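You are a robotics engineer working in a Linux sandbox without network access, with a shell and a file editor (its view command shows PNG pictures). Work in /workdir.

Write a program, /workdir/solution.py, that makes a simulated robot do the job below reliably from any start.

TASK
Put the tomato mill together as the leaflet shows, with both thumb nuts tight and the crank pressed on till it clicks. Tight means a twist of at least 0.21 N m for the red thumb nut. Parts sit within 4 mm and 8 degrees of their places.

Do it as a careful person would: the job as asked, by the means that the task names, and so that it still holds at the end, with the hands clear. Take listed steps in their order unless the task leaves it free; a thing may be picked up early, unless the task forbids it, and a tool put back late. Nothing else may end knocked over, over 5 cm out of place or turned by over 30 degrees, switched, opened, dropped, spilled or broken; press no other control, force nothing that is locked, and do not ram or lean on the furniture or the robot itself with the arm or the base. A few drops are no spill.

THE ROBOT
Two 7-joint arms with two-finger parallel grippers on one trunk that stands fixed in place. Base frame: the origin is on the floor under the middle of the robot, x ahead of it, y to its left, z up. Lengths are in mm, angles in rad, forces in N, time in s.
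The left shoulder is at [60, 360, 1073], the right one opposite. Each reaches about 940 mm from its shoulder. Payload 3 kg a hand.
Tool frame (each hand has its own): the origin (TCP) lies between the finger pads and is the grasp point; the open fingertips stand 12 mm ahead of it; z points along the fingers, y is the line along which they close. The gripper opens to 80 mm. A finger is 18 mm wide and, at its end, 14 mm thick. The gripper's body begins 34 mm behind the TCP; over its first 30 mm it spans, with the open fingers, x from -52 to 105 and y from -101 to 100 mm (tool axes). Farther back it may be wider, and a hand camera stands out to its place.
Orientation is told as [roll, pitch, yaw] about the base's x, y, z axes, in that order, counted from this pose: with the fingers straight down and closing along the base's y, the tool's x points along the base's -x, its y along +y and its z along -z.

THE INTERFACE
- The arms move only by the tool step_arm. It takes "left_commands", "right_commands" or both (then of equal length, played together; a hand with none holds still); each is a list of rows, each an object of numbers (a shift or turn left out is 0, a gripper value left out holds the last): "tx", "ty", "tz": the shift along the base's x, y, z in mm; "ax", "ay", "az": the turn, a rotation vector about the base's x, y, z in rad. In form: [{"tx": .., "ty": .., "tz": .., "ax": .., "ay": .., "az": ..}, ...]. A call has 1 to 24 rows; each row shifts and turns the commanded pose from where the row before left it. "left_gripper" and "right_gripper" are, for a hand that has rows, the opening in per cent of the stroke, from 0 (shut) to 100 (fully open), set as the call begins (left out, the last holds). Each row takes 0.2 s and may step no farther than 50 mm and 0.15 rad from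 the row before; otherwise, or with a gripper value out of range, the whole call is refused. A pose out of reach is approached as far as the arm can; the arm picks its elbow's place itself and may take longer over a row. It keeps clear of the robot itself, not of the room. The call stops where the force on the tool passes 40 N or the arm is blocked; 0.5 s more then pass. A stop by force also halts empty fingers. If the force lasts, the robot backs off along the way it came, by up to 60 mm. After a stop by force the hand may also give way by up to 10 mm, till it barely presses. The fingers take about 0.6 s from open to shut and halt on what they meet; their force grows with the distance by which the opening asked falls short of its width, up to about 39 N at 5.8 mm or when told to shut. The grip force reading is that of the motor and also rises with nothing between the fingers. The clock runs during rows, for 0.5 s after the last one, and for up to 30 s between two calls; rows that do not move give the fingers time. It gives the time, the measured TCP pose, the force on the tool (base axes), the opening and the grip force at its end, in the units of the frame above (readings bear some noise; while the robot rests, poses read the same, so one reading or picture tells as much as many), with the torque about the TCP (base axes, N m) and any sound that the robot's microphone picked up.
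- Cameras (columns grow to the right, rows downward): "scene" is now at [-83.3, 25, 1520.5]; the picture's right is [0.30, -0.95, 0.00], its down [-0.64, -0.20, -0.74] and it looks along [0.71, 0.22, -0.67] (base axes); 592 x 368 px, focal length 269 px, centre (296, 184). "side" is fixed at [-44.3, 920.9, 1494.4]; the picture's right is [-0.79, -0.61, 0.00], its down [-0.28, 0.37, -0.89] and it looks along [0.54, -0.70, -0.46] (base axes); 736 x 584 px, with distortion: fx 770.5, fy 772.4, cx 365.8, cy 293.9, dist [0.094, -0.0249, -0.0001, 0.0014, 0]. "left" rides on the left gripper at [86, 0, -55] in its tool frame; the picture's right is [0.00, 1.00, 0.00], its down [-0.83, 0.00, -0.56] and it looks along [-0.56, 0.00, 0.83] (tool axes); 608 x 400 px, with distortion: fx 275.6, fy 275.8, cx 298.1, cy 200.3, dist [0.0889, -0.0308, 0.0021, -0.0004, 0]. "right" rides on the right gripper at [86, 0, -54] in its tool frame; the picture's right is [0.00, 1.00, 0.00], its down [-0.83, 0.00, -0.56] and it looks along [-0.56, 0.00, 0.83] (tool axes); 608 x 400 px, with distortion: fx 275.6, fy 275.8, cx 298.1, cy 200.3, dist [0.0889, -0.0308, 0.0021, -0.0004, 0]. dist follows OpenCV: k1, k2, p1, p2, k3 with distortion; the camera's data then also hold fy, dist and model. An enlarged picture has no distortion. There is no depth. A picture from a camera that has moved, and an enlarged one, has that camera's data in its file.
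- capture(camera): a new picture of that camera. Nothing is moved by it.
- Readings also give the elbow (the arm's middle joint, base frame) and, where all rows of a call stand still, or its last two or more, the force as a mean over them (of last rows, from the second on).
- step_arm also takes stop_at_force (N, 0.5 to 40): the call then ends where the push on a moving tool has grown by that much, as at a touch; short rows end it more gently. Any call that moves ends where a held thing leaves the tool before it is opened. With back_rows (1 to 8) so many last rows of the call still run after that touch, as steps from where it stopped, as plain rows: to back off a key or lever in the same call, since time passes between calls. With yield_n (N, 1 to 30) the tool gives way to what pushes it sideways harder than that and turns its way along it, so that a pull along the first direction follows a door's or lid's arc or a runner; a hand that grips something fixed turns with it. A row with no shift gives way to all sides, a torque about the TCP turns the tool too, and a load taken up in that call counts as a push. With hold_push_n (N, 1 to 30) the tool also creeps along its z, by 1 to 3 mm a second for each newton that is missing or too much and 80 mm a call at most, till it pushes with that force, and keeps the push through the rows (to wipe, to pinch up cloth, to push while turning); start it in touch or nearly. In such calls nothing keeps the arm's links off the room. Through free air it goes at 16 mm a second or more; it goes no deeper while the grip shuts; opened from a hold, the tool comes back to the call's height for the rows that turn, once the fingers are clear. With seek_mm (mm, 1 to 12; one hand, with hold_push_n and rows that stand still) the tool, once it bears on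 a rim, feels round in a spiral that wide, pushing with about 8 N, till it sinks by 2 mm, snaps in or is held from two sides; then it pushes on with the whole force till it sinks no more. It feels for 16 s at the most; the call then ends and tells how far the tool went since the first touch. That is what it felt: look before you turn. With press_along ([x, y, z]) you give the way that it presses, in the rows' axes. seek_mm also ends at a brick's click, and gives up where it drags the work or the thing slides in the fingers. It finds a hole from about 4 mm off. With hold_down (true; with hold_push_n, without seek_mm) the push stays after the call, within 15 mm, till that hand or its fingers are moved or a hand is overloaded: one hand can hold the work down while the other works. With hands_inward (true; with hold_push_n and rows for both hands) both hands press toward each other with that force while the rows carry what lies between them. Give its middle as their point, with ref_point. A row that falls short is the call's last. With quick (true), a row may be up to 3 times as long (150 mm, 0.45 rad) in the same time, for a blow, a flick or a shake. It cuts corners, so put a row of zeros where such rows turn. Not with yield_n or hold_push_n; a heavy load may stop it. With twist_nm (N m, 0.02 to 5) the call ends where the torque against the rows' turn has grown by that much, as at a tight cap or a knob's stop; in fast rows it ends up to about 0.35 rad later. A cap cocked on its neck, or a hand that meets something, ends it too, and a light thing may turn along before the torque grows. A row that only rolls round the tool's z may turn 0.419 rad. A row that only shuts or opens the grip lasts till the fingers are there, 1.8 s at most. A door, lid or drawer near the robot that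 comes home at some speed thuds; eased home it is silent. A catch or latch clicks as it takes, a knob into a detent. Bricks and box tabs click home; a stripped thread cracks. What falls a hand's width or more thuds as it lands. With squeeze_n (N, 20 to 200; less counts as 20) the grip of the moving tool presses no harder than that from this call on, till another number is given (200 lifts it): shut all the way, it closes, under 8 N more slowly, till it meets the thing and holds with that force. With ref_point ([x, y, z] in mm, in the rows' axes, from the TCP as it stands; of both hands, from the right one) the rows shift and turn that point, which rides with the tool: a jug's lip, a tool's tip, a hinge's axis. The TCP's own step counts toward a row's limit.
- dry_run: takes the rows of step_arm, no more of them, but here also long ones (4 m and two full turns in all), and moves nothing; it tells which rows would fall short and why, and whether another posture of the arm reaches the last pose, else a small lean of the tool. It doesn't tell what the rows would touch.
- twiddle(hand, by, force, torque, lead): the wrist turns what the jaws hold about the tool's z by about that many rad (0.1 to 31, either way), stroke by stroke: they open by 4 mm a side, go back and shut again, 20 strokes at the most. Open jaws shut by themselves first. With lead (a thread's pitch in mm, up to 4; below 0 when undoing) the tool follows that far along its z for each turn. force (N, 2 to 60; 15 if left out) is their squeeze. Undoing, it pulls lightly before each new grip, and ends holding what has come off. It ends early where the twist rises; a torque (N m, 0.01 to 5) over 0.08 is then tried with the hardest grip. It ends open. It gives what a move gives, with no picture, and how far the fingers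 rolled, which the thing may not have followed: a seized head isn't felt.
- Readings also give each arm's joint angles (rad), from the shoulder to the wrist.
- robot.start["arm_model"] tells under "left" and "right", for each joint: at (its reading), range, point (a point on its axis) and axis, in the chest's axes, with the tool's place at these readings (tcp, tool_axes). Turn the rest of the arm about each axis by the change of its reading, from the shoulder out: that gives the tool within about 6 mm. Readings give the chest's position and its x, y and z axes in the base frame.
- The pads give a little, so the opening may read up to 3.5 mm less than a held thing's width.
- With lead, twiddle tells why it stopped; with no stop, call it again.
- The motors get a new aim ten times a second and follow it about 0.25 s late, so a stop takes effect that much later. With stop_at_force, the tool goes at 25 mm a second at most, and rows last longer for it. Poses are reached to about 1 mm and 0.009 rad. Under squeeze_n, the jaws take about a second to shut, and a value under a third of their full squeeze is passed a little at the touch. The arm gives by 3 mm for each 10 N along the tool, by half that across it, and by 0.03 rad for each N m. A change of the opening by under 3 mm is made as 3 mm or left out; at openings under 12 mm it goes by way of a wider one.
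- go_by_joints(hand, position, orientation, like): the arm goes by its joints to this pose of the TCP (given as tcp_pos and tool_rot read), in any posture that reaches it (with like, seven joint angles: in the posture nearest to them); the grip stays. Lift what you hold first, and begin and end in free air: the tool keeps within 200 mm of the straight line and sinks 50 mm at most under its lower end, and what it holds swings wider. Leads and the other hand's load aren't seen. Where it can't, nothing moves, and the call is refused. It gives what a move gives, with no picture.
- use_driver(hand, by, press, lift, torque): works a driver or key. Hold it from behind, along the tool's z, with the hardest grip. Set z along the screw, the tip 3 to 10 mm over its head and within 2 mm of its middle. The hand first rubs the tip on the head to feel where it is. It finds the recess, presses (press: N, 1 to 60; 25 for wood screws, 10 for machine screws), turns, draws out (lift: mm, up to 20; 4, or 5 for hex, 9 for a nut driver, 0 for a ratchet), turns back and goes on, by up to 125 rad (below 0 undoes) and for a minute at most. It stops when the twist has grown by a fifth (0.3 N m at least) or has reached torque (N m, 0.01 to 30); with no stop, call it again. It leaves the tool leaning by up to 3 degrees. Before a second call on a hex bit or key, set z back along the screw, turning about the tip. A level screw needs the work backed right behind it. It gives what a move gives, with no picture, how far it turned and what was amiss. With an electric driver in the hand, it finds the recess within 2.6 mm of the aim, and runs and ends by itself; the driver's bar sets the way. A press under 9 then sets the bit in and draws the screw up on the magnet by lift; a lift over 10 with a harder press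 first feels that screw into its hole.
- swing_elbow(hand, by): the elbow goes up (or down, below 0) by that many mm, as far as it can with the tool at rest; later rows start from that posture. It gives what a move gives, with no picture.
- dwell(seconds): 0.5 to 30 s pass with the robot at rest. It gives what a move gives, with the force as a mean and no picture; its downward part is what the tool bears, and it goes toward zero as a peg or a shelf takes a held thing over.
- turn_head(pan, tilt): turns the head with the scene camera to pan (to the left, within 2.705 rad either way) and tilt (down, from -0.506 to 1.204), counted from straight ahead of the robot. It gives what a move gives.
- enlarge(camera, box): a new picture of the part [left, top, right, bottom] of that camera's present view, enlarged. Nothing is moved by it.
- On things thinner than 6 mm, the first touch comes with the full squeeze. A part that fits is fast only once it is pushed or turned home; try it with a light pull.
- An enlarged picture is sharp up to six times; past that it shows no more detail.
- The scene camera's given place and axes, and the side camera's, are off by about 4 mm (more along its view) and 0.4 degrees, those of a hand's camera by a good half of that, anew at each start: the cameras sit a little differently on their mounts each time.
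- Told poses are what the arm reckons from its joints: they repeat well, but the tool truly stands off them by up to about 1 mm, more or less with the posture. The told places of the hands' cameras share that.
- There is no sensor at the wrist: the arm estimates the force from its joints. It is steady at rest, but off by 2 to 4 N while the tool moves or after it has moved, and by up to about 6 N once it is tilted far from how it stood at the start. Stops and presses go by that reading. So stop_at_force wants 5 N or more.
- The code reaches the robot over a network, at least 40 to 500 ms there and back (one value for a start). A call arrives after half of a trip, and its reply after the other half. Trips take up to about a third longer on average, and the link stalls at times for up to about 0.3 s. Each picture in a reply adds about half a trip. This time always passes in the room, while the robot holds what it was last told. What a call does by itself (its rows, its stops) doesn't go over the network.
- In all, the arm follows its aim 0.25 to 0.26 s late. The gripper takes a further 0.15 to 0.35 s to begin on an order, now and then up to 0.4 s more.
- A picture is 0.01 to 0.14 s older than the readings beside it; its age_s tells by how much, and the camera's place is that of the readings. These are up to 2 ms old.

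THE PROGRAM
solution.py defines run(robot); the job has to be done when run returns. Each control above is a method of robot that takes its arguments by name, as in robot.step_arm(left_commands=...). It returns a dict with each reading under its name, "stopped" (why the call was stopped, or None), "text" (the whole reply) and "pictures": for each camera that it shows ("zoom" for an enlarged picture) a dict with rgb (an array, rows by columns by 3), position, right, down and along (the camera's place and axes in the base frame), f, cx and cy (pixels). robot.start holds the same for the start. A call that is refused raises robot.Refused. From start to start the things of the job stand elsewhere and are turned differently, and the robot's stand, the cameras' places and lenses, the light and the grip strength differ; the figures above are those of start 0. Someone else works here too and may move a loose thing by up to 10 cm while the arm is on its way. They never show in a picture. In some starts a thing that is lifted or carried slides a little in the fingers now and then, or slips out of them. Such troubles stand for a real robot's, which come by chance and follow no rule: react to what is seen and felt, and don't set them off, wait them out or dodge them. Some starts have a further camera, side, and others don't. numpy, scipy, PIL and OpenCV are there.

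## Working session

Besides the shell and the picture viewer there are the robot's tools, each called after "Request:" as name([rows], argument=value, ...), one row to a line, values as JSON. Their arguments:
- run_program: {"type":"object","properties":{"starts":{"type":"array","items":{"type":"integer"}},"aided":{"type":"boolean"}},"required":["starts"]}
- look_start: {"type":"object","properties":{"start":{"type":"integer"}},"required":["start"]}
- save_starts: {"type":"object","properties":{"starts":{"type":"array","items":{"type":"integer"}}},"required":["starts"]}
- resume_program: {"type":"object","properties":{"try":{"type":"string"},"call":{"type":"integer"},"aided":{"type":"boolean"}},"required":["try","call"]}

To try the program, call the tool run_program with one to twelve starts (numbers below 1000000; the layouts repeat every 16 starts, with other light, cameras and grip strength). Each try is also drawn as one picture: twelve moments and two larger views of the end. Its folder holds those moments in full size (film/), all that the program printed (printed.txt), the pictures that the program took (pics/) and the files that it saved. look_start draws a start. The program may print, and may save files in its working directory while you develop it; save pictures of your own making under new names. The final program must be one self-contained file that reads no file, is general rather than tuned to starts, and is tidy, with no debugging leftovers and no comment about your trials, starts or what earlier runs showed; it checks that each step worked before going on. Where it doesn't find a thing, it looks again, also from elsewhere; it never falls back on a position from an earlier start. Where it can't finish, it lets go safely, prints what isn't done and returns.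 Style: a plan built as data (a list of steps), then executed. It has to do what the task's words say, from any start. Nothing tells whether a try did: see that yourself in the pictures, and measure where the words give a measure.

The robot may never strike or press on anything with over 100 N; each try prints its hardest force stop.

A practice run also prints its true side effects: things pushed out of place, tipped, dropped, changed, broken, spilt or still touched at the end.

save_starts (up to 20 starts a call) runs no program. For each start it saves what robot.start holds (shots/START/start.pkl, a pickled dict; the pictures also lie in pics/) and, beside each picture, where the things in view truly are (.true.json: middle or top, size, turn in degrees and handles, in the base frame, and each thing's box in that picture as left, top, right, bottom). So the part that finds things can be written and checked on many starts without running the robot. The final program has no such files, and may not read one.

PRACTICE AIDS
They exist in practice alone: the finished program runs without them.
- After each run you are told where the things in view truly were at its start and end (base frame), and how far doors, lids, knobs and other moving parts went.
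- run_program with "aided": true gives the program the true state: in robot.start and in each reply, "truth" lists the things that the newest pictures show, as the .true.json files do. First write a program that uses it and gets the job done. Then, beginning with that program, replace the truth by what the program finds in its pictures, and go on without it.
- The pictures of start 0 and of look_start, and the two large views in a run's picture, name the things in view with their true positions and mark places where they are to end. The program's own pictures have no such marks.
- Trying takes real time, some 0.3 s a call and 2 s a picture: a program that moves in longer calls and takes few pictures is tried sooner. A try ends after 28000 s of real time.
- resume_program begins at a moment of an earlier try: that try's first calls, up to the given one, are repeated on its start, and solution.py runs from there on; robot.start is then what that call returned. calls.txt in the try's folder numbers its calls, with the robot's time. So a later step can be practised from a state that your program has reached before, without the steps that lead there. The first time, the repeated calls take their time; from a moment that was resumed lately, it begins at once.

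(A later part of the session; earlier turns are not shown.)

```bash
cd /workdir && cat src/a_head.py src/b_mesh.py src/c_parts.py
```

```text
"""Put the tomato mill together.

The parts are found by fitting their shapes to pictures from the hand cameras. PLAN, at the end, lists them in the
leaflet's order; each is carried to its seat, made fast if it has to be, and looked at again before the next one.
"""
import itertools
import math
from contextlib import suppress
from dataclasses import dataclass, field, replace

import cv2
import numpy as np
from scipy import ndimage
from scipy.linalg import block_diag
from scipy.spatial.distance import cdist
from scipy.spatial.transform import Rotation

X, Y, Z = np.eye(3)


# ---------------------------------------------------------------- poses

def unit(v):
    v = np.asarray(v, float)
    return v / np.maximum(np.linalg.norm(v, axis=-1, keepdims=True), 1e-9)


def turn(rotvec):
    return cv2.Rodrigues(np.asarray(rotvec, float))[0]


def rotvec(R):
    skew = np.array([R[2, 1] - R[1, 2], R[0, 2] - R[2, 0], R[1, 0] - R[0, 1]]) / 2
    sine, cosine = math.sqrt(skew @ skew), (R[0, 0] + R[1, 1] + R[2, 2] - 1) / 2
    if cosine < -0.99:
        return Rotation.from_matrix(R[:3, :3]).as_rotvec()
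    return skew * (math.atan2(sine, cosine) / sine if sine > 1e-9 else 1.0)


def pose(p=(0, 0, 0), R=np.eye(3)):
    T = np.eye(4)
    T[:3, :3], T[:3, 3] = R[:3, :3], p
    return T


def inverse(T):
    return pose(-T[:3, :3].T @ T[:3, 3], T[:3, :3].T)


def apply(T, points):
    return np.asarray(points, float) @ T[:3, :3].T + T[:3, 3]


def shifted(T, by):
    return pose(T[:3, 3] + by, T)


def angle_between(a, b):
    return math.acos(np.clip(unit(a) @ unit(b), -1, 1))


def upside_down(T):
    return T[2, 2] < -0.3


def swing(a, b):
    """The shortest turn that takes direction a to direction b."""
    axis = np.cross(a, b)
    return turn(unit(axis if np.linalg.norm(axis) > 1e-9 else X) * angle_between(a, b))


def flat(v):
    return np.asarray(v, float) * (1, 1, 0)


# ---------------------------------------------------------------- shapes

PLAIN, RED, RIBBED = range(3)


class Mesh:
    """Closed triangle surfaces with the edges that a picture may show."""

    def __init__(self, *solids):
        starts = np.cumsum([0] + [len(s[0]) for s in solids])
        self.verts = np.concatenate([s[0] for s in solids]).astype(float)
        self.faces = np.concatenate([s[1] + k for s, k in zip(solids, starts)])
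        self.paint = np.concatenate([np.full(len(s[1]), s[2]) for s in solids])
        a, b, c = self.verts[self.faces].transpose(1, 0, 2)
        cross = np.cross(b - a, c - a)
        self.normals, self.middles = unit(cross), (a + b + c) / 3
        self.areas = np.linalg.norm(cross, axis=1) / 2
        sides = {}
        for f, tri in enumerate(self.faces):
            for k in range(3):
                sides.setdefault(tuple(sorted((tri[k], tri[k - 1]))), []).append(f)
        edges = np.array([[*e, *f] for e, f in sides.items() if len(f) == 2])
        bend = np.einsum('ij,ij->i', self.normals[edges[:, 2]], self.normals[edges[:, 3]])
        length = np.linalg.norm(self.verts[edges[:, 0]] - self.verts[edges[:, 1]], axis=1)
        keep = (bend < 0.99999) & (length > 0.05)
        self.edges, self.crease = edges[keep], bend[keep] < 0.8
        low, high = self.verts.min(0), self.verts.max(0)
        self.middle = (low + high) / 2
        self.radius = np.linalg.norm(self.verts - self.middle, axis=1).max()
        self.cloud = np.r_[self.verts, self.surface(int(np.clip(self.areas.sum() / 12, 200, 2500)))[0]]

    def surface(self, count):
        """Points spread evenly over the surface, with the faces they lie on."""
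        total = np.cumsum(self.areas)
        k = np.arange(count) + 0.5
        face = np.searchsorted(total, k / count * total[-1])
        s, t = np.sqrt(k * 0.7548777 % 1)[:, None], (k * 0.5698403 % 1)[:, None]
        a, b, c = self.verts[self.faces[face]].transpose(1, 0, 2)
        return (1 - s) * a + s * ((1 - t) * b + t * c), face

    def outline(self, eye, count):
        """Points and directions along the contours and creases that face the eye."""
        front = np.einsum('ij,ij->i', self.normals, eye - self.middles) > 0
        f, g = front[self.edges[:, 2]], front[self.edges[:, 3]]
        shown = (f != g) | (self.crease & f)
        a = self.verts[self.edges[shown, 0]]
        runs = self.verts[self.edges[shown, 1]] - a
        sight = unit(a - eye)
        across = runs - sight * np.einsum('ij,ij->i', runs, sight)[:, None]
        length = np.linalg.norm(across, axis=1)
        total = np.cumsum(length)
        at = (np.arange(count) + 0.5) / count * total[-1]
        k = np.searchsorted(total, at)
        points = a[k] + runs[k] * (1 - (total[k] - at) / length[k])[:, None]
        return points, unit(runs[k]), (f != g)[shown][k]


def loft(rings, paint=PLAIN, closed=False):
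    """A solid through rings of points, each counter-clockwise seen from the next."""
    rings = np.asarray(rings, float)
    m, n = rings.shape[:2]
    faces = []
    for i, j in itertools.product(range(m if closed else m - 1), range(n)):
        a, b = i * n + j, i * n + (j + 1) % n
        c, d = (b + n) % (m * n), (a + n) % (m * n)
        faces += [(a, b, c), (a, c, d)]
    if not closed:
        last = (m - 1) * n
        faces += [(0, j + 1, j) for j in range(1, n - 1)]
        faces += [(last, last + j, last + j + 1) for j in range(1, n - 1)]
    return rings.reshape(-1, 3), np.array(faces), paint


def lathe(profile, at=np.eye(4), paint=PLAIN, hollow=False, sides=28):
    """A turned solid from (radius, height) pairs: up the outside, and down the bore if hollow."""
    a = np.arange(sides) * 2 * math.pi / sides
    rings = [np.c_[r * np.cos(a), r * np.sin(a), np.full(sides, z)] for r, z in profile]
    return loft(apply(at, rings), paint, hollow)


def block(xs, ys, zs):
    corners = [(xs[0], ys[0]), (xs[1], ys[0]), (xs[1], ys[1]), (xs[0], ys[1])]
    return loft([[(x, y, z) for x, y in corners] for z in zs])


def rod(a, b, radius):
    return lathe([(radius, 0), (radius, np.linalg.norm(b - a))], pose(a, swing(Z, b - a)), sides=12)


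# ---------------------------------------------------------------- the kit, in mm
# Each part has its own frame: z is up once it is fitted, and the origin lies in the middle of its underside.
# The bowl's x runs through its two studs, and its handle points along -y.

SEAT, EAR, STUD_TOP, STUD_X = 62.0, 134.5, 151.0, 110.2
ROTOR_FOOT, ROTOR_LENGTH = SEAT + 5.0, 99.0
BAR_TOP = EAR + 5.0
CLEAR = ROTOR_FOOT + ROTOR_LENGTH + 20.0  # a height at which a carried part passes over the mill
BOARD_X, BOARD_Y, BOARD_THICKNESS, BOARD_TOP = 440.0, 160.0, 14.0, 754.0
SOCKET = (-245.0, 70.0, 0.0)
HANDLE = pose((0, -106.8, 122.8), swing(Z, -Y))
STROKE = 80.0


def bowl_body():
    return lathe([(60.7, 61), (60.9, 71.6), (96.3, 132.6), (92.6, 131.6), (58.2, 71.6), (58, SEAT - 0.7),
                  (51.4, SEAT - 0.7), (51.4, 60)], hollow=True, sides=64)


def stud(side):
    return lathe([(2.9, EAR), (2.9, STUD_TOP - 1), (2, STUD_TOP)], pose(side * STUD_X * X), sides=16)


def bowl_fittings():
    solids = [lathe([(8.9, 0), (10.9, 2), (10.9, 63), (8.9, 65)], HANDLE, RED, sides=16)]
    for side in (-1, 1):
        solids += [block(sorted((side * 93.7, side * 126)), (-13.4, 13.4), (EAR - 4.2, EAR)), stud(side)]
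    for k in range(3):
        out = turn(Z * k * 2 * math.pi / 3) @ Y
        solids += [lathe([(9, 0), (9, 11.8)], pose(104 * out), RED, sides=16),
                   rod(104 * out + 11.8 * Z, 93.9 * out + 88.4 * Z, 4)]
    return solids


def rotor_core():
    return [lathe([(3, 0), (3.9, 1), (3.9, 13)], sides=16),
            lathe([(13, 13), (13, 30), (12, 31)], sides=24),
            lathe([(4, 31), (4, ROTOR_LENGTH - 0.9), (3.1, ROTOR_LENGTH)], sides=20)]


BLADE_CORNERS = np.linspace((0, -0.5), (5.79, 27.3), 13)  # angle round the shaft and height


def rotor_blade():
    section = ((12.6, 0), (12.6, 2.1), (51, 2.1), (51, 0))
    return loft([[(r * math.cos(a), r * math.sin(a), z + up) for r, up in section]
                 for a, z in BLADE_CORNERS])


def crank_solids():
    hub = [(10.9, 0), (10.9, 14.2), (10, 15.1), (10.9, 16), (10.9, 19), (9.9, 20),
           (0.01, 20), (0.01, 15), (4.3, 15), (4.3, 0.9), (5.2, 0)]
    knob = [(6.4, 4.5), (9.7, 15), (12, 27), (12.6, 36), (12.3, 41), (10.7, 43.8), (8, 45)]
    return [lathe(hub, hollow=True), block((8, 71.3), (-7.5, 7.5), (0.1, 4.5)), lathe(knob, pose(63 * X), RED)]


def bar_solids():
    holes = [lathe([(r, 4.9), (r, 5.02)], pose(x * X), sides=20) for x, r in ((-110, 3.6), (0, 7.5), (110, 3.6))]
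    return [block((-126, 126), (-12.8, 12.8), (0, 5))] + holes


def finger_solids(gap):
    def section(half, inner, outer, z):
        return [(-half, inner, z), (half, inner, z), (half, outer, z), (-half, outer, z)]

    tip = [(8.8, -5.9), (8.6, 9.2), (7.9, 10.8), (6.1, 11.7)]
    finger = [[section(half, 0, 9.4, z) for half, z in tip], [section(half, 9.4, 14.25, z) for half, z in tip],
              [section(10.25, 17.1, 24.8, -22), section(9, 8, 15.5, -6.2)]]
    return [loft(apply(pose(R=turn(Z * a)) @ pose(Y * gap / 2), rings)) for a in (0, math.pi) for rings in finger]


def board_fixtures():
    pegs = [lathe([(4, 0), (4, 7)], pose((-365, y, 0)), sides=8) for y in (-30, 70)]
    rests = [block((x - 4, x + 4), (80, 120), (0, 8)) for x in (250, 350)]
    return [lathe([(11, 0), (11, 14), (4.5, 14), (4.5, 0)], pose(SOCKET), hollow=True, sides=16)] + pegs + rests


FIXTURES = Mesh(*board_fixtures())
MESHES = {
    'board': Mesh(block((-BOARD_X, BOARD_X), (-BOARD_Y, BOARD_Y), (-BOARD_THICKNESS, 0)), *board_fixtures()),
    'leaflet': Mesh(loft([[(-210, y, z), (210, y, z), (210, y + 2, z), (-210, y + 2, z)]
                          for y, z in ((0, 0), (134, 265))])),
    'bowl': Mesh(bowl_body(), *bowl_fittings()),
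    'disc': Mesh(lathe([(56.5, 0), (56.5, 2.6), (55.8, 3.2), (11, 3.2), (11, 17.1), (10.1, 18), (5.5, 18),
                        (4.6, 17.1), (4.6, 0)], hollow=True, sides=40)),
    'rotor': Mesh(*rotor_core(), rotor_blade()),
    'spring': Mesh(lathe([(8.1, 0), (8.5, 0.4), (8.2, 1.5), (8.2, 32.5), (8.5, 33.6), (8.1, 34), (6.4, 34), (6, 33.6),
                          (6, 0.4), (6.4, 0)], paint=RIBBED, hollow=True)),
    'bar': Mesh(*bar_solids()),
    'bush': Mesh(lathe([(6.3, 0), (7, 0.7), (7, 5), (11.3, 5), (12, 5.7), (12, 14.3), (11.3, 15), (5.2, 15),
                        (4.5, 14.3), (4.5, 0.7), (5.2, 0)], hollow=True)),
    'nut': Mesh(lathe([(6.8, 0), (7.5, 0.7), (7.5, 4), (3.25, 4), (3.25, 0.8), (4.05, 0)], hollow=True),
                lathe([(14.35, 4), (14.6, 5), (14.6, 16), (14.35, 17), (4.05, 17), (3.25, 16.2), (3.25, 4)],
                      paint=RED, hollow=True)),
    'crank': Mesh(*crank_solids()),
}
ROUND_CORES = {'bowl': Mesh(bowl_body()), 'rotor': Mesh(*rotor_core())}
TRIMMINGS = {'bowl': Mesh(*bowl_fittings()), 'rotor': Mesh(rotor_blade())}


def spins(R, count):
    return [turn(Z * k * 2 * math.pi / count) @ R for k in range(count)]


def leanings(degrees, pitch):
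    """Turns that tip z by each of these angles to all sides, about pitch degrees apart."""
    tilts = np.radians(degrees)
    return [R for t in tilts for R in spins(turn(Y * t), max(1, round(360 * math.sin(t) / pitch)))]


WAYS_OF_LYING = {
    'board': spins(np.eye(3), 240)[160:201],
    'leaflet': spins(np.eye(3), 90)[56:80],
    'bowl': leanings((0, 5), 5),
    'disc': leanings((0, 8), 12),
    'rotor': leanings((0, 8, 16, 24, 32, 40, 48, 62, 76, 120, 132), 8),
    'spring': leanings((0, 70, 90), 12),
    'bar': [R for dip in np.arange(-4, 5) * 0.15 for R in spins(turn(Y * dip), 120)[:60]],
    'bush': leanings((0, 35, 62, 90, 145, 180), 24),
    'nut': leanings((0, 30, 60, 90, 150, 180), 24),
    'crank': [R for roll, dip in ((0, 0), (-1.43, 0), (1.43, 0), (-1.75, 0.2), (1.75, 0.2), (math.pi, -0.37), (0, 1.5))
              for R in spins(turn(Y * dip) @ turn(X * roll), 48)],
}
```

```bash
cd /workdir && cat src/e_arm.py src/f_space.py
```

```text
# ---------------------------------------------------------------- arms

DOWN = np.diag([-1.0, 1.0, -1.0])
PICTURE = np.array([608, 400])
TOUCH = 6.0
ROW_KEYS = ('tx', 'ty', 'tz', 'ax', 'ay', 'az')


class Setback(Exception):
    """Something did not go as meant; the step may be tried again."""


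def heading(yaw, pitch=0.0):
    """The tool's axes: fingers down, leaning by pitch about their closing line, turned by yaw."""
    return turn(Z * yaw) @ turn(Y * pitch) @ DOWN


@dataclass
class Load:
    """What a hand holds: its name, its pose in the tool's frame, and the stretch of it between the pads."""
    name: str
    pose: np.ndarray
    hold: 'Hold'
    pick: np.ndarray = None  # the tool's pose where it is taken

    @property
    def up(self):
        """The direction in the tool's frame that pointed up where the load lay."""
        return self.pick[2, :3]


class Arm:
    """One arm with its gripper and hand camera."""

    def __init__(self, robot, name):
        self.robot, self.name = robot, name
        self.side = 1 if name == 'left' else -1
        self.model = {k: np.array(v, float) for k, v in robot.start['arm_model'][name].items()}
        self.chest = pose(robot.start['chest position'], np.array(robot.start['chest axes'], float).T)
        self.shoulder = apply(self.chest, self.model['point'][0])
        self.rest = pose(self.shoulder + (260, 0, 120), heading(-0.4 * self.side))
        self.note(robot.start)
        self.aim, self.load = self.tool, None
        self.lens = robot.start['pictures'][name]
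        self.mount = inverse(self.tool) @ told_camera(self.lens)

    def note(self, reply):
        def get(key):
            return np.array(reply[f'{self.name}_{key}'], float)

        self.tool = pose(get('tcp_pos'), Rotation.from_euler('xyz', get('tool_rot')).as_matrix() @ DOWN)
        self.joints, self.gap = get('joint angles'), float(get('finger_gap'))
        self.reply = reply
        return reply

    def forward(self, joints):
        """The tool's pose and each joint's point and axis at these angles."""
        R, p, points, axes = self.chest[:3, :3], self.chest[:3, 3], [], []
        for point, axis, by in zip(self.model['point'], self.model['axis'], joints - self.model['at']):
            points.append(R @ point + p)
            axes.append(R @ axis)
            R = R @ turn(axis * by)
            p = points[-1] - R @ point
        return pose(R @ self.model['tcp'] + p, R @ self.model['tool_axes'].T), np.array(points), np.array(axes)

    def posture(self, T, onward=False):
        """Joint angles that put the tool at T, or None: easy ones, elbow up, or any onward from the present ones."""
        wrist = apply(T, (0, 0, -207))
        if np.linalg.norm(wrist - self.shoulder) > 803:
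            return None
        low, high = self.model['range'].T + np.array([[0.1], [-0.1]])
        low[3], high[3] = 0.62, high[3] + 0.07
        middle, free = (low[6] + high[6]) / 2, np.array([1, 1, 0.15, 1, 1, 1, 1.0])
        q, worst = self.joints if onward else np.array([0, 0.3, 0, 2.0, 0, 0.9, 0]), math.inf
        for count in range(30):
            now, points, axes = self.forward(q)
            miss = np.concatenate([(T[:3, 3] - now[:3, 3]) / 400, rotvec(T[:3, :3] @ now[:3, :3].T)])
            before, worst = worst, np.abs(miss).max()
            if worst < 0.002:
                return q if onward or low[6] <= q[6] <= high[6] and abs(q[2]) < 0.7 else None
            if count > 8 and worst > 0.97 * before:
                break
            jac = np.vstack([np.cross(axes, now[:3, 3] - points).T / 400, axes.T])
            step = free * (jac.T @ np.linalg.solve(jac * free @ jac.T + 0.002 * np.eye(6), miss))
            q = q + step * min(1.0, 0.6 / np.abs(step).max())
            q[:6] = q[:6].clip(low[:6], high[:6])
            q[6] = (q[6] - middle + math.pi) % (2 * math.pi) + middle - math.pi
        return None

    def strain(self, joints):
        """How near the joints are to their ends, or the arm to its full stretch."""
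        low, high = self.model['range'].T
        slack = np.r_[joints - low, high - joints, joints[3] - 0.5]
        return float(np.square((1 - slack / 0.7).clip(0)).sum())

    def azimuth(self, point):
        return math.atan2(point[1] - self.shoulder[1], point[0] - self.shoulder[0])

    def play(self, rows, **options):
        """One step_arm call; gives why it stopped, if it did."""
        reply = self.note(self.robot.step_arm(**{f'{self.name}_commands': rows}, **options))
        for row in rows:
            step = np.array([row.get(k, 0.0) for k in ROW_KEYS])
            self.aim = nudged(self.aim, step, self.aim[:3, 3])
        if reply['stopped'] or 'hold_push_n' in options or not self.is_at(self.aim, 4.0):
            self.aim = self.tool
        return reply['stopped']

    def is_at(self, T, within):
        off = inverse(self.tool) @ T
        return np.linalg.norm(off[:3, 3]) < within and np.linalg.norm(rotvec(off)) < within / 100

    def follow(self, corners, pace=40.0, **options):
        """Go through these poses in straight lines, at most pace mm a row; gives why it stopped, if it did."""
        steps, at = [], self.aim
        for T in corners:
            step = np.r_[T[:3, 3] - at[:3, 3], rotvec(T[:3, :3] @ at[:3, :3].T)]
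            count = math.ceil(max(np.linalg.norm(step[:3]) / pace, np.linalg.norm(step[3:]) / 0.14))
            if np.abs(step).max() > 1e-6:
                steps, at = steps + [step / count] * count, T
        rows = [dict(zip(ROW_KEYS, map(float, step))) for step in steps]
        for k in range(0, len(rows), 24):
            stopped = self.play(rows[k:k + 24], **options)
            if stopped:
                return stopped
        return None

    def swing_to(self, T, joints):
        """Go to pose T by the joints, into that posture; gives why it stopped, if it did."""
        angles = Rotation.from_matrix(T[:3, :3] @ DOWN).as_euler('xyz')
        reply = self.note(self.robot.go_by_joints(hand=self.name, position=T[:3, 3].tolist(),
                                                  orientation=angles.tolist(), like=joints.tolist()))
        self.aim = T if self.is_at(T, 4.0) else self.tool
        return reply['stopped']

    def advance(self, shift, pace):
        """Shift the tool gently, and stop at a touch; gives why it stopped, if it did."""
        return self.follow([shifted(self.aim, shift)], pace, stop_at_force=TOUCH)

    def home_in(self, T, point=(0, 0, 0)):
        """Take out the arm's small errors, so that this point of the tool comes to where T puts it."""
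        for _ in range(4):
            miss = np.r_[apply(T, point) - apply(self.tool, point), rotvec(T[:3, :3] @ self.tool[:3, :3].T)]
            if np.linalg.norm(miss[:3]) < 0.35 and np.linalg.norm(miss[3:]) < 0.004:
                return
            self.follow([nudged(self.aim, 0.8 * miss, apply(self.aim, point))])

    def jaws(self, gap, **options):
        share = float(np.clip(100 * gap / STROKE, 0, 100))
        self.play([{}] * 5, **{f'{self.name}_gripper': share}, **options)

    def twiddle(self, **options):
        """Turn what lies between the jaws, then roll the open hand till its wrist is well inside its range."""
        reply = self.note(self.robot.twiddle(hand=self.name, **options))
        self.aim, (low, high) = self.tool, self.model['range'][6]
        back = np.clip(self.joints[6], low + 1.2, high - 1.2) - self.joints[6]
        self.follow([self.aim @ pose(R=turn(Z * back))])
        return reply

    def roll(self, by):
        """Roll about the tool's z and rest; gives the twist against a clockwise roll."""
        self.play([dict(zip(ROW_KEYS[3:], (by * self.tool[:3, 2]).tolist())), {}, {}, {}])
        return -self.tool[:3, 2] @ self.reply[f'{self.name}_wrist_torque']

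    def proof_twist(self, twist):
        """Grip what lies between the open jaws and turn it by small steps, up to that twist; gives the twist felt."""
        gap, felt = self.gap, []
        self.roll(-0.4)
        idle = np.mean([self.roll(0.035) for _ in range(6)])
        self.jaws(0)
        while len(felt) < 4 or len(felt) < 16 and np.mean(felt[-4:]) < twist:
            felt.append(self.roll(0.035) - idle)
        self.jaws(gap)
        return np.mean(felt[-4:])

    def holds(self):
        return self.load is not None and -4.5 < self.gap - self.load.hold.width < 3.0

    def check_load(self):
        """If the load is gone, open the jaws before the hand moves on: they may have shut on something else."""
        if self.load and not self.holds():
            load, self.load = self.load, None
            self.jaws(load.hold.width + 8)
            raise Setback(f'the {load.name} has slipped out')

    def viewpoint(self, point, azimuth, slant, distance):
        """The tool's pose from which the camera sees a point along that azimuth, slant rad off the plumb line."""
        R = heading(azimuth, float(np.clip(0.5 - slant, 0, 0.3)))
        sight = turn(Z * azimuth) @ (math.sin(slant), 0, -math.cos(slant))
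        return pose(point - distance * sight - R @ self.mount[:3, 3], R)

    def pixel(self, point):
        """Where a point lies in the camera's whole picture, and how deep."""
        local = apply(inverse(self.tool @ self.mount), point)
        depth = max(local[2], 30.0)
        return local[:2] / depth * self.lens['f'] + (self.lens['cx'], self.lens['cy']), depth

    def sees(self, point):
        return np.all(np.abs(self.pixel(point)[0] - PICTURE / 2) < PICTURE / 2 - 10)

    def zoom(self, point, radius):
        """An enlarged view of the ball of that radius round a point, once the arm has settled."""
        self.note(self.robot.dwell(seconds=0.5))
        middle, depth = self.pixel(point)
        height = np.clip(2 * radius * self.lens['f'] / depth, PICTURE[1] / 6, PICTURE[1])
        size = np.floor(PICTURE * height / PICTURE[1])
        corner = np.rint(np.clip(middle - size / 2, 0, PICTURE - size))
        box = [int(b) for b in (*corner, *(corner + size))]
        picture = self.robot.enlarge(camera=self.name, box=box)['pictures']['zoom']
        hand = [(Mesh(*finger_solids(self.gap)), self.tool)]
        if self.load:
            hand.append((MESHES[kind_of(self.load.name)], self.tool @ self.load.pose))
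        return View(picture, self.tool, self.mount, hand)

    def sight_fingers(self):
        """Find how the camera sits on the hand from views of the open fingers; gives those views."""
        views = [self.zoom(apply(self.tool, (2, side * 50, -3)), 21) for side in (-1, 1)]
        for view in views:
            view.hidden_by = []
        fingers, tool = Mesh(*finger_solids(STROKE)), views[0].tool
        T = tool
        for doubt in (3.0, 0.7):
            T, sure = fit(fingers, T, views, [doubt] * 3, (0.003, 0.001, 0.003), tool, (0, 0, 0), 800)
        if sure > 0.4:
            self.mount = inverse(T) @ tool @ self.mount
        return views if sure > 0.4 else []


# ---------------------------------------------------------------- free space

WALL, SILL, SILL_FROM = 570.0, 60.0, 235.0  # in the board's frame: the wall past its right end, with a window sill


def kind_of(name):
    return name.split()[-1]


def hand_boxes(gap, load=None):
    """The gripper, with a margin round its body, and what it holds, as boxes (low, high) in the tool's frame."""
    boxes = [((-22, -104, -64), (22, 104, -31)), ((-35, -104, -110), (35, 104, -58)),
             ((-53, -22, -110), (0, 22, -33)), ((68, -20, -90), (112, 20, -43)),
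             ((0, -12, -110), (80, 12, -62)), ((-52, -52, -270), (52, 52, -105))]
    finger = ((9, 0, 14.3, -6, 12), (10, 8, 20.5, -14, -6), (11, 12, 26, -34, -14))
    for (half, inner, outer, top, bottom), side in itertools.product(finger, (-1, 1)):
        ys = sorted((side * (gap / 2 + inner), side * (gap / 2 + outer)))
        boxes.append(((-half, ys[0], top), (half, ys[1], bottom)))
    if load:
        points = apply(load.pose, MESHES[kind_of(load.name)].verts)
        boxes.append((points.min(0), points.max(0)))
    return np.array(boxes, float)


def box_corners(boxes):
    ends = np.array(list(itertools.product((0, 1), repeat=3)))
    return np.where(ends[:, None], boxes[:, 1], boxes[:, 0]).reshape(-1, 3)


BOARD_RIM = np.array([(x, y, 0) for x in np.arange(-BOARD_X, BOARD_X, 3) for y in (-BOARD_Y, BOARD_Y)]
                     + [(x, y, 0) for x in (-BOARD_X, BOARD_X) for y in np.arange(-BOARD_Y, BOARD_Y, 3)])


class Space:
    """The room that the board, the counter, the wall and the given things leave."""

    def __init__(self, poses):
        clouds = [apply(T, MESHES[kind_of(name)].cloud) for name, T in poses.items() if name != 'board']
        self.things = np.concatenate(clouds + [apply(poses['board'], FIXTURES.cloud)])
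        self.points = np.r_[self.things, apply(poses['board'], BOARD_RIM)].astype(np.float32)
        self.to_board = inverse(poses['board'])

    def headroom(self, points, radius=0.0):
        """How far each of these balls is from the board, the counter or the wall."""
        x, y, z = apply(self.to_board, points).T
        off_board = (np.abs(x) > BOARD_X + radius) | (np.abs(y) > BOARD_Y + radius)
        by_sill = np.abs(z - SILL_FROM - 35) < 35 + radius
        return np.minimum(z + BOARD_THICKNESS * off_board, WALL - SILL * by_sill - x) - radius

    def hand_room(self, T, boxes, also=np.zeros((0, 3))):
        """The least gap round a hand at T, up to 30 mm; also gives further points to keep off."""
        corners = box_corners(boxes)
        room = min(30.0, self.headroom(apply(T, corners)).min())
        if room < 0:
            return room
        local = apply(inverse(T), np.r_[self.points, also])
        local = local[np.all((local > corners.min(0) - room) & (local < corners.max(0) + room), 1)]
        for low, high in boxes:
            outside = np.maximum(np.maximum(low - local, local - high), 0)
            room = min(room, math.sqrt(np.einsum('ij,ij->i', outside, outside).min(initial=900.0)))
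        return room

    def arm_room(self, arm, joints):
        """The least gap round the elbow, the forearm and the wrist, where the forearm bulges inward."""
        _, points, axes = arm.forward(joints)
        forearm = np.linspace(points[3], points[4], 5)
        bulge = forearm[3:] - 80 * arm.side * axes[5]
        return min(min(self.headroom(balls, radius).min(), cdist(balls, self.points).min() - radius)
                   for balls, radius in ((forearm, 85.0), (bulge, 70.0)))

    def effort(self, arm, poses, boxes, least, also=np.zeros((0, 3))):
        """What it costs to put the hand at these poses, or None if it is out of reach or has under least mm."""
        room = 30.0
        if np.linalg.norm(flat(poses[0][:3, 3] - arm.rest[:3, 3] * (1, -1, 1))) < 270:
            return None
        for T in poses:
            room = min(room, self.hand_room(T, boxes, also))
            if room < least:
                return None
        strain = 0.0
        for T in poses[:1] + poses[1:][-1:]:
            joints = arm.posture(T)
            if joints is None or self.arm_room(arm, joints) < 0:
                return None
            strain = max(strain, arm.strain(joints))
        across = max(0.0, -arm.side * poses[0][1, 3])
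        return strain + across / 250 + 0.25 * max(0.0, least + 2.0 - room)

    def line_is_free(self, T, shift, boxes, least):
        shares = np.linspace(0, 1, int(np.linalg.norm(shift) // 8) + 2)[1:]
        return all(self.hand_room(shifted(T, share * shift), boxes) >= least for share in shares)

    def way_out(self, arm, T, boxes, level, least):
        """A way from pose T up to that level, stepping aside first if it must: its corners and the last posture.

        A hand that starts in touch, or a load that is, as on its shaft, may stay so if there is no other way."""
        if T[2, 3] > level - 4:
            return [T], arm.joints if T is arm.aim else arm.posture(T)
        room = self.hand_room(T, boxes)
        gaps = [np.clip(room - 0.7, 0.1, least)] + [room - 0.7] * int(room < 0.1 and (T is arm.aim or bool(arm.load)))
        directions = [-T[:3, 2]] + [R @ X for R in spins(np.eye(3), 8)]
        for gap, aside in itertools.product(gaps, [np.zeros(3)] + [d * far for far in (30, 70) for d in directions]):
            out = shifted(T, aside)
            rise = Z * max(0.0, level - out[2, 3])
            if self.line_is_free(T, aside, boxes, gap) and self.line_is_free(out, rise, boxes, gap):
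                joints = arm.posture(shifted(out, rise), T is arm.aim)
                if joints is not None:
                    return [out, shifted(out, rise)], joints
        return None, None

    def route(self, arm, goal):
        """A way to the goal through free air: poses on the way up, across and down.

        Also gives the posture to swing into, if the way across is long and has room for a move by the joints."""
        boxes = hand_boxes(arm.gap, arm.load)
        levels = BOARD_TOP + CLEAR + boxes[:, 1, 2].max() + np.array([25, 75, 135, 0, -60])
        near = np.linalg.norm(goal[:3, 3] - arm.aim[:3, 3]) < 150
        ends = min(self.hand_room(T, boxes) for T in (arm.aim, goal)) - 1
        for least, level in itertools.product((15.0, 6.0, 1.5), [0.0] * int(near) + list(levels)):
            (up, first), (down, last) = (self.way_out(arm, T, boxes, level, least) for T in (arm.aim, goal))
            if first is None or last is None:
                continue
            count = math.ceil(max(np.linalg.norm((up[-1] - down[-1])[:3, 3]) / 20, np.abs(last - first).max() / 0.09))
            postures = np.linspace(first, last, count + 1)[1:-1]
            across = [arm.forward(q)[0] for q in postures]
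            room = min((self.hand_room(T, boxes) for T in across), default=30.0)
            if room >= (least if level else max(min(least, ends), 1.0)) \
                    and all(self.arm_room(arm, q) > -15 for q in postures):
                return up, across, down[::-1], last if count > 3 and room > 12 else None
        raise Setback(f'the {arm.name} hand has no free way')
```

```bash
cd /workdir && cat src/i_job.py
```

```text
# ---------------------------------------------------------------- fastening

THREAD, PITCH, TIGHT = 6.0, 1.0, 0.3  # how far a nut runs down its stud, how far a turn, and the twist to aim at
CATCH = 1.5  # how far the crank sinks as it clicks


def screw_down(arm):
    """Run the nut between the jaws down its stud; tells whether it has proved tight.

    The twist reads roughly and a proof can drag the mill round, so a second stop at that twist is proof enough."""
    to_go, stops = (THREAD / PITCH + 0.4) * 2 * math.pi, 0
    for _ in range(8):
        reply = arm.twiddle(by=float(np.clip(to_go, 3.0, 20.0)), lead=PITCH, torque=TIGHT)
        to_go -= reply['fingers rolled']
        if reply['stopped']:
            if 'twist' not in reply['stopped']:
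                break
            stops += 1
            if arm.proof_twist(TIGHT) > TIGHT - 0.05 or stops > 1:
                return True
    return False


def press_on(arm):
    """Press the crank between the jaws down its shaft; tells whether it was heard to click."""
    for push in (26.0, 30.0, 30.0):
        arm.play([{}] * 10, hold_push_n=push)
        if arm.reply.get('heard') in ('snap', 'click'):
            return True
    return False


# ---------------------------------------------------------------- handling

ATTEMPTS = 20
HOPS = [radius * R @ X for radius, count in ((0.0, 1), (1.2, 5), (2.3, 8)) for R in spins(np.eye(3), count)]


@dataclass
class Mark:
    """A feature of the mill that a part goes onto: whose it is, its shape, and its top in that thing's frame."""
    owner: str
    mesh: Mesh
    top: tuple


def sighted_top(mark, T, views):
    """Where the lines of sight to a mark meet, with its owner near pose T; the last view counts most."""
    top, weights, pull, count = apply(T, mark.top), 0.05 * np.eye(3), np.zeros(3), 0
    for view in views:
        seen, sure = fit(mark.mesh, T, [view], (1.5,) * 3, (0.003,) * 3, about=mark.top)
        if sure > SURE:
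            ray = unit(top - view.eye)
            weight = (np.eye(3) - np.outer(ray, ray)) * (2 if view is views[-1] else 1)
            weights, pull, count = weights + weight, pull + weight @ (apply(seen, mark.top) - top), count + 1
    if 2 * count < max(len(views), 1):
        raise Setback(f'the {mark.owner} is not where it was')
    return top + np.linalg.solve(weights, pull)


def clamped(load):
    """The load as flat pads leave it: in the middle between them, and square to them."""
    T, hold = load.pose @ load.hold.frame, load.hold
    side = unit(Y - T[:3, 2] * T[1, 2]) if hold.round else T[:3, 1] * np.sign(T[1, 1])
    middle = apply(T, Z * np.clip(inverse(T)[2, 3], *hold.span))
    return replace(load, pose=nudged(load.pose, np.r_[-middle[1] * Y, rotvec(swing(side, Y))], middle))


class Job(Bench):
    """The handling of the parts."""

    def __init__(self, robot):
        super().__init__(robot)
        self.fast, self.tried = set(), []

    def sight_marks(self, arm, marks, facing):
        """The tops of the marks for this arm, seen from just above the first with the hand facing three ways."""
        space, boxes, views = self.space(), hand_boxes(STROKE), [[] for _ in marks]
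        tops = [apply(self.poses[mark.owner], mark.top) for mark in marks]
        yaw = math.atan2(-facing[1, 0], -facing[0, 0])
        for sides in ((1.5, 0.8, 2.3), (-1.5, -0.8, -2.3), (0.0, 0.4, -0.4)):
            poses = (pose(tops[0] + rise * Z, heading(yaw + side)) for rise in (32, 55, 80) for side in sides)
            over = next((T for T in poses if space.effort(arm, [T], boxes, 14.0) is not None), None)
            if over is None:
                continue
            self.travel(arm, over)
            for mark, top, seen in zip(marks, tops, views):
                if arm.sees(top):
                    view = arm.zoom(top - 8 * Z, 20)
                    view.hidden_by = view.hand + self.solids(mark.owner)
                    seen += [view] * (len(view.outline(mark.mesh, self.poses[mark.owner], 100)[0]) > 25)
        return [sighted_top(mark, self.poses[mark.owner], seen) for mark, seen in zip(marks, views)]

    def confirm(self, arm, name, within):
        """Check with one view that a thing has stayed where it was; gives the shift that the view suggests."""
        mesh, T = MESHES[kind_of(name)], self.poses[name]
        view = arm.zoom(apply(T, mesh.middle), mesh.radius + 10)
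        view.hidden_by = view.hand + self.solids(name)
        seen, sure = fit(mesh, T, [view], (1.5, 1.5, 0.3), (0.3 / mesh.radius,) * 3)
        shift = apply(seen, mesh.middle) - apply(T, mesh.middle)
        if sure < SURE or np.linalg.norm(shift) > within:
            raise Setback(f'the {name} is not where it was')
        return shift

    def grip(self, move):
        """Close the pads on a part where it lies."""
        arm, name = move.arm, move.load.name
        arm.jaws(move.opening)
        self.travel(arm, move.load.pick @ pose(-STANDOFF * Z))
        shift = self.confirm(arm, name, 4.0)
        goal, T = shifted(move.load.pick, shift), shifted(self.poses[name], shift)
        if not arm.follow([goal @ pose(-22 * Z)], 5.0, stop_at_force=TOUCH):
            arm.home_in(goal @ pose(-22 * Z))
            arm.advance(22 * goal[:3, 2], 3.0)
        if arm.is_at(goal, 4.0):
            arm.jaws(0)
            arm.load = clamped(replace(move.load, pose=inverse(arm.tool) @ T))
        if not arm.holds():
            arm.load = None
            arm.jaws(move.opening)
            arm.follow([goal @ pose(-STANDOFF * Z)], 12.0)
            raise Setback(f'the fingers did not get the {name}')
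        del self.poses[name]
        self.overview = None

    def take(self, move):
        """Grip a part and lift it: straight up, or the way the hand came if there is no room above."""
        self.grip(move)
        arm = move.arm
        free = self.space().line_is_free(arm.aim, 30 * Z, hand_boxes(arm.gap), SNUG / 2)
        arm.follow([shifted(arm.aim, 30 * (Z if free else -arm.aim[:3, 2]))], 8.0)
        arm.check_load()

    def sight_load(self, arm):
        """Find how the load sits between the pads."""
        load = arm.load
        mesh, pinch = MESHES[kind_of(load.name)], inverse(load.pose)[:3, 3]
        view = arm.zoom(apply(arm.tool @ load.pose, mesh.middle), min(mesh.radius, 70) + 8)
        view.hidden_by = view.hand[:1]
        (T, sure), (slid, surer) = (fit(mesh, view.tool @ load.pose, [view], (slip, 0.3, slip),
                                        (0.01, swivel, 0.01), view.tool, pinch)
                                    for slip, swivel in ((0.8, 0.015), (5.0, 0.125)))
        if max(sure, surer) < SURE:
            raise Setback(f'the {load.name} does not sit well in the hand')
        load.pose = inverse(view.tool) @ (slid if surer > sure + 0.05 else T)

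    def release(self, arm):
        """Count the load among the things that lie still."""
        if arm.load:
            self.poses[arm.load.name], arm.load = arm.tool @ arm.load.pose, None

    def let_go(self, arm):
        """Open the jaws and draw the hand back."""
        self.release(arm)
        arm.jaws(arm.gap + 11)
        arm.follow([arm.aim @ pose(-STANDOFF * Z)], 12.0)

    def set_down(self, arm, leave):
        self.travel(arm, shifted(leave, 30 * Z))
        arm.advance(leave[:3, 3] - arm.tool[:3, 3], 2.5)
        arm.check_load()
        self.let_go(arm)

    def mount(self, step, move):
        """Take a part, bring it over its place and lower it on."""
        arm, planned = move.arm, inverse(self.poses['bowl']) @ move.leave
        self.locate('bowl', arm)
        bowl, height = self.poses['bowl'], (planned @ move.load.pose)[2, 3]
        tops = self.sight_marks(arm, step.marks, bowl @ planned) if step.marks else [apply(bowl, STUD_TOP * Z)]
        up, along = bowl[:3, 2], None
        if len(tops) == 3:
            tops, along = [tops[0], (tops[1] + tops[2]) / 2], unit(tops[2] - tops[1])
        seat = tops[-1] + up * (height + step.sink - apply(inverse(bowl), tops[-1])[2])
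        self.take(move)
        self.travel(arm, bowl @ shifted(planned, (CLEAR - height) * Z))
        self.sight_load(arm)
        if askew(arm.load) > step.askew + 0.08:
            raise Setback(f'the {step.name} has turned in the hand')
        self.confirm(arm, 'bowl', 4.0)
        held = arm.tool @ arm.load.pose
        R = swing(held[:3, 2], up) @ held[:3, :3]
        if along is not None:
            along = along - up * (along @ up)
            R = swing(R[:, 0], along * np.sign(R[:, 0] @ along)) @ R
        for top in tops:
            self.enter(arm, pose(top, R), top is not tops[0])
        self.lower(arm, pose(seat, R))

    def enter(self, arm, T, threaded):
        """Bring the load to just above pose T: across and then down, or, if it is lined up on the shaft, down first."""
        tool, up = T @ pose(2.5 * Z) @ inverse(arm.load.pose), T[:3, 2]
        if threaded:
            self.lower(arm, arm.tool @ arm.load.pose @ pose(Z * (up @ (tool - arm.tool)[:3, 3])))
        stopped = arm.follow([shifted(tool, up * (up @ (arm.aim - tool)[:3, 3])), tool], 4.0, stop_at_force=TOUCH)
        arm.check_load()
        if stopped:
            raise Setback(f'the {arm.load.name} caught on its way down')
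        arm.home_in(tool, arm.load.pose[:3, 3])

    def lower(self, arm, T):
        """Lower the load to pose T; while it bears on a rim, lift it and try again a little to one side."""
        def short():
            return up @ (arm.tool @ arm.load.pose - T)[:3, 3]

        up, start = T[:3, 2], arm.aim
        for hop in HOPS:
            if hop.any():
                lifted = shifted(arm.aim, 2.5 * up)
                arm.follow([lifted, shifted(start, hop + up * (up @ (lifted - start)[:3, 3]))], 2.5)
            arm.advance(-max(short(), 0.0) * up, 2.0)
            arm.check_load()
            if short() < 2.5:
                return
        raise Setback(f'the {arm.load.name} does not go down')

    def finish(self, step, arm):
        """Fasten the load, if the step asks for that, and leave it."""
        self.release(arm)
        if step.fasten and step.fasten(arm):
            self.fast.add(step.name)
        self.let_go(arm)
        if step.fasten:
            self.locate('bowl', arm)

    def carry(self, step, move):
        """Make a move, which counts as tried from then on."""
        self.tried.append(move)
        if move.fits:
            self.mount(step, move)
            self.finish(step, move.arm)
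        else:
            self.take(move)
            self.set_down(move.arm, move.leave)

    def offset(self, step):
        """A part's pose as seen from its seat."""
        return inverse(self.poses['bowl'] @ pose(step.seat)) @ self.poses[step.name]

    def seated(self, step, above=0.0):
        """Whether a part is on its seat, or straight over it by no more than above."""
        off = self.offset(step)
        across = abs(off[1, 0]) if step.name == 'bar' else 0.0
        return (np.linalg.norm(off[:2, 3]) < 7.0 and -3.0 < off[2, 3] < 3.0 + above
                and angle_between(off[:3, 2], Z) < 0.11 and across < 0.03)

    def take_hold(self, name, askew_by):
        """Grip a thing that is not to be lifted, with the fingers no more than that far askew; gives the arm."""
        move = best_move(self.space(name), self.arms, name, self.poses[name],
                         lambda load: askew(load) < askew_by and load.hold is HOLDS[kind_of(name)][0],
                         lambda arm, load: (0.0, None), [])
        if move is None:
            raise Setback(f'no hand can get at the {name}')
        self.grip(move)
        return move.arm

    def slide_mill(self, name):
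        """Slide the mill by its handle, away from a part that lies too near it to be taken."""
        bowl, shift = self.poses['bowl'], None
        loose = {part: apply(T, MESHES[kind_of(part)].middle) for part, T in self.poses.items()
                 if part in PARTS and not self.on_mill(part)}
        if name in loose and np.linalg.norm(flat(loose[name] - bowl[:3, 3])) < 230:
            shift = way_to_slide(self.space('bowl', *self.fitted), bowl, list(loose.values()))
        if shift is None:
            raise Setback(f'no hand can get at the {name}')
        arm = self.take_hold('bowl', 0.5)
        self.poses['bowl'], arm.load, start = bowl, None, arm.tool
        arm.follow([shifted(arm.aim, shift)], 2.0)
        self.place('bowl', shifted(bowl, (arm.tool - start)[:3, 3]))
        self.let_go(arm)
        self.locate('bowl', arm)

    def make_room(self, step):
        """Clear away a loose part that lies against the step's own, or else the mill."""
        other = self.neighbour(step.name)
        if other:
            self.locate(other)
        move = other and relay(self, other, self.arms, self.tried)
        if move:
            self.carry(step, move)
        else:
            self.slide_mill(step.name)

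    def attempt(self, step):
        """Look at a part, and tick it off if it is home; else make the next move with it."""
        self.locate(step.name, seat=self.poses['bowl'] @ pose(step.seat))
        if not self.on_mill(step.name):
            self.fast.discard(step.name)
        if step.name in self.fast and not self.seated(step):
            self.locate('bowl', self.other(self.witness))
            raise Setback(f'the {step.name} is fast but does not look seated')
        if self.seated(step) and (step.name in self.fast or not step.fasten):
            self.fitted.append(step.name)
        elif step.fasten and self.seated(step, step.sink):
            self.finish(step, self.take_hold(step.name, 0.01))
        elif move := choose_move(self, step, self.tried):
            self.carry(step, move)
        else:
            self.make_room(step)

    def put_aside(self, arm):
        """Set a hand's load down on a clear spot, or else back where it lay."""
        space, load = self.space(), arm.load
        spots = free_spots(space, self.poses['board'], kind_of(load.name), arm, arm)
        found = setting_down(space, arm, load, [load.pose[:3, 2], load.up], spots)
        self.set_down(arm, found[1] if found else load.pick)

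    def free_hands(self):
        """Put aside what is still held, or failing that put it down on whatever is under it."""
        for arm in self.arms:
            for _ in range(3):
                with suppress(Setback):
                    if arm.load:
                        self.put_aside(arm)
            if arm.load:
                arm.advance(Z * (BOARD_TOP - BOARD_THICKNESS - arm.tool[2, 3]), 4.0)
                self.let_go(arm)

    def carry_out(self, plan):
        """Work through the plan; gives the steps that are left undone."""
        for step in plan:
            self.tried = []
            for _ in range(ATTEMPTS):
                try:
                    self.attempt(step)
                except (Setback, self.robot.Refused) as setback:
                    print(f'{step.name}: {setback}')
                    self.free_hands()
                    with suppress(Setback):
                        self.locate('bowl')
                if step.name in self.fitted:
                    break
            else:
                break
        return [step for step in plan if step.name not in self.fitted]


# ---------------------------------------------------------------- the plan

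@dataclass
class Step:
    """One part to fit: its seat in the bowl's frame, and the marks that it goes over in turn."""
    name: str
    seat: tuple
    marks: list
    fasten: object = None  # what makes it fast
    sink: float = 0.0  # how far it goes down as it is made fast
    askew: float = 0.0  # how far the fingers may lean from the part's upright
    fall: float = 0.0  # how far above its seat it may be let go, where the hand has no room lower down
    facing: float = 0.0  # what it is worth to have it point the way the leaflet draws it


HUB = Mark('disc', Mesh(lathe([(11, 3.2), (11, 17.1), (10.1, 18), (5.5, 18), (4.6, 17.1), (4.6, 0)], hollow=True)),
           (0, 0, 18))
SHAFT = Mark('rotor', Mesh(rotor_core()[2]), (0, 0, ROTOR_LENGTH))
BAR_HOLE = Mark('bar', Mesh(bar_solids()[2]), (0, 0, 5))
STUDS = [Mark('bowl', Mesh(stud(side)), (side * STUD_X, 0, STUD_TOP)) for side in (-1, 1)]

PLAN = [
    Step('disc', (0, 0, SEAT), [], fall=26),
    Step('rotor', (0, 0, ROTOR_FOOT), [HUB], askew=0.96, facing=1.0),
    Step('spring', (0, 0, ROTOR_FOOT + 33), [SHAFT], askew=0.52, fall=8),
    Step('bar', (0, 0, EAR), [SHAFT, *STUDS]),
    Step('bush', (0, 0, EAR), [SHAFT, BAR_HOLE], askew=0.35),
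    Step('first nut', (-STUD_X, 0, BAR_TOP), STUDS[:1], screw_down, THREAD),
    Step('second nut', (STUD_X, 0, BAR_TOP), STUDS[1:], screw_down, THREAD),
    Step('crank', (0, 0, ROTOR_FOOT + ROTOR_LENGTH - 15), [SHAFT], press_on, CATCH, facing=2.0),
]


def run(robot):
    job, undone = Job(robot), PLAN
    try:
        job.survey()
        undone = job.carry_out(PLAN)
    except (Setback, robot.Refused) as setback:
        print(setback)
    if 'board' in job.poses:
        for arm in job.arms:
            with suppress(Setback, robot.Refused):
                job.park(arm)
    print('Not fitted: ' + ', '.join(step.name for step in undone) if undone else 'The mill is put together.')
```

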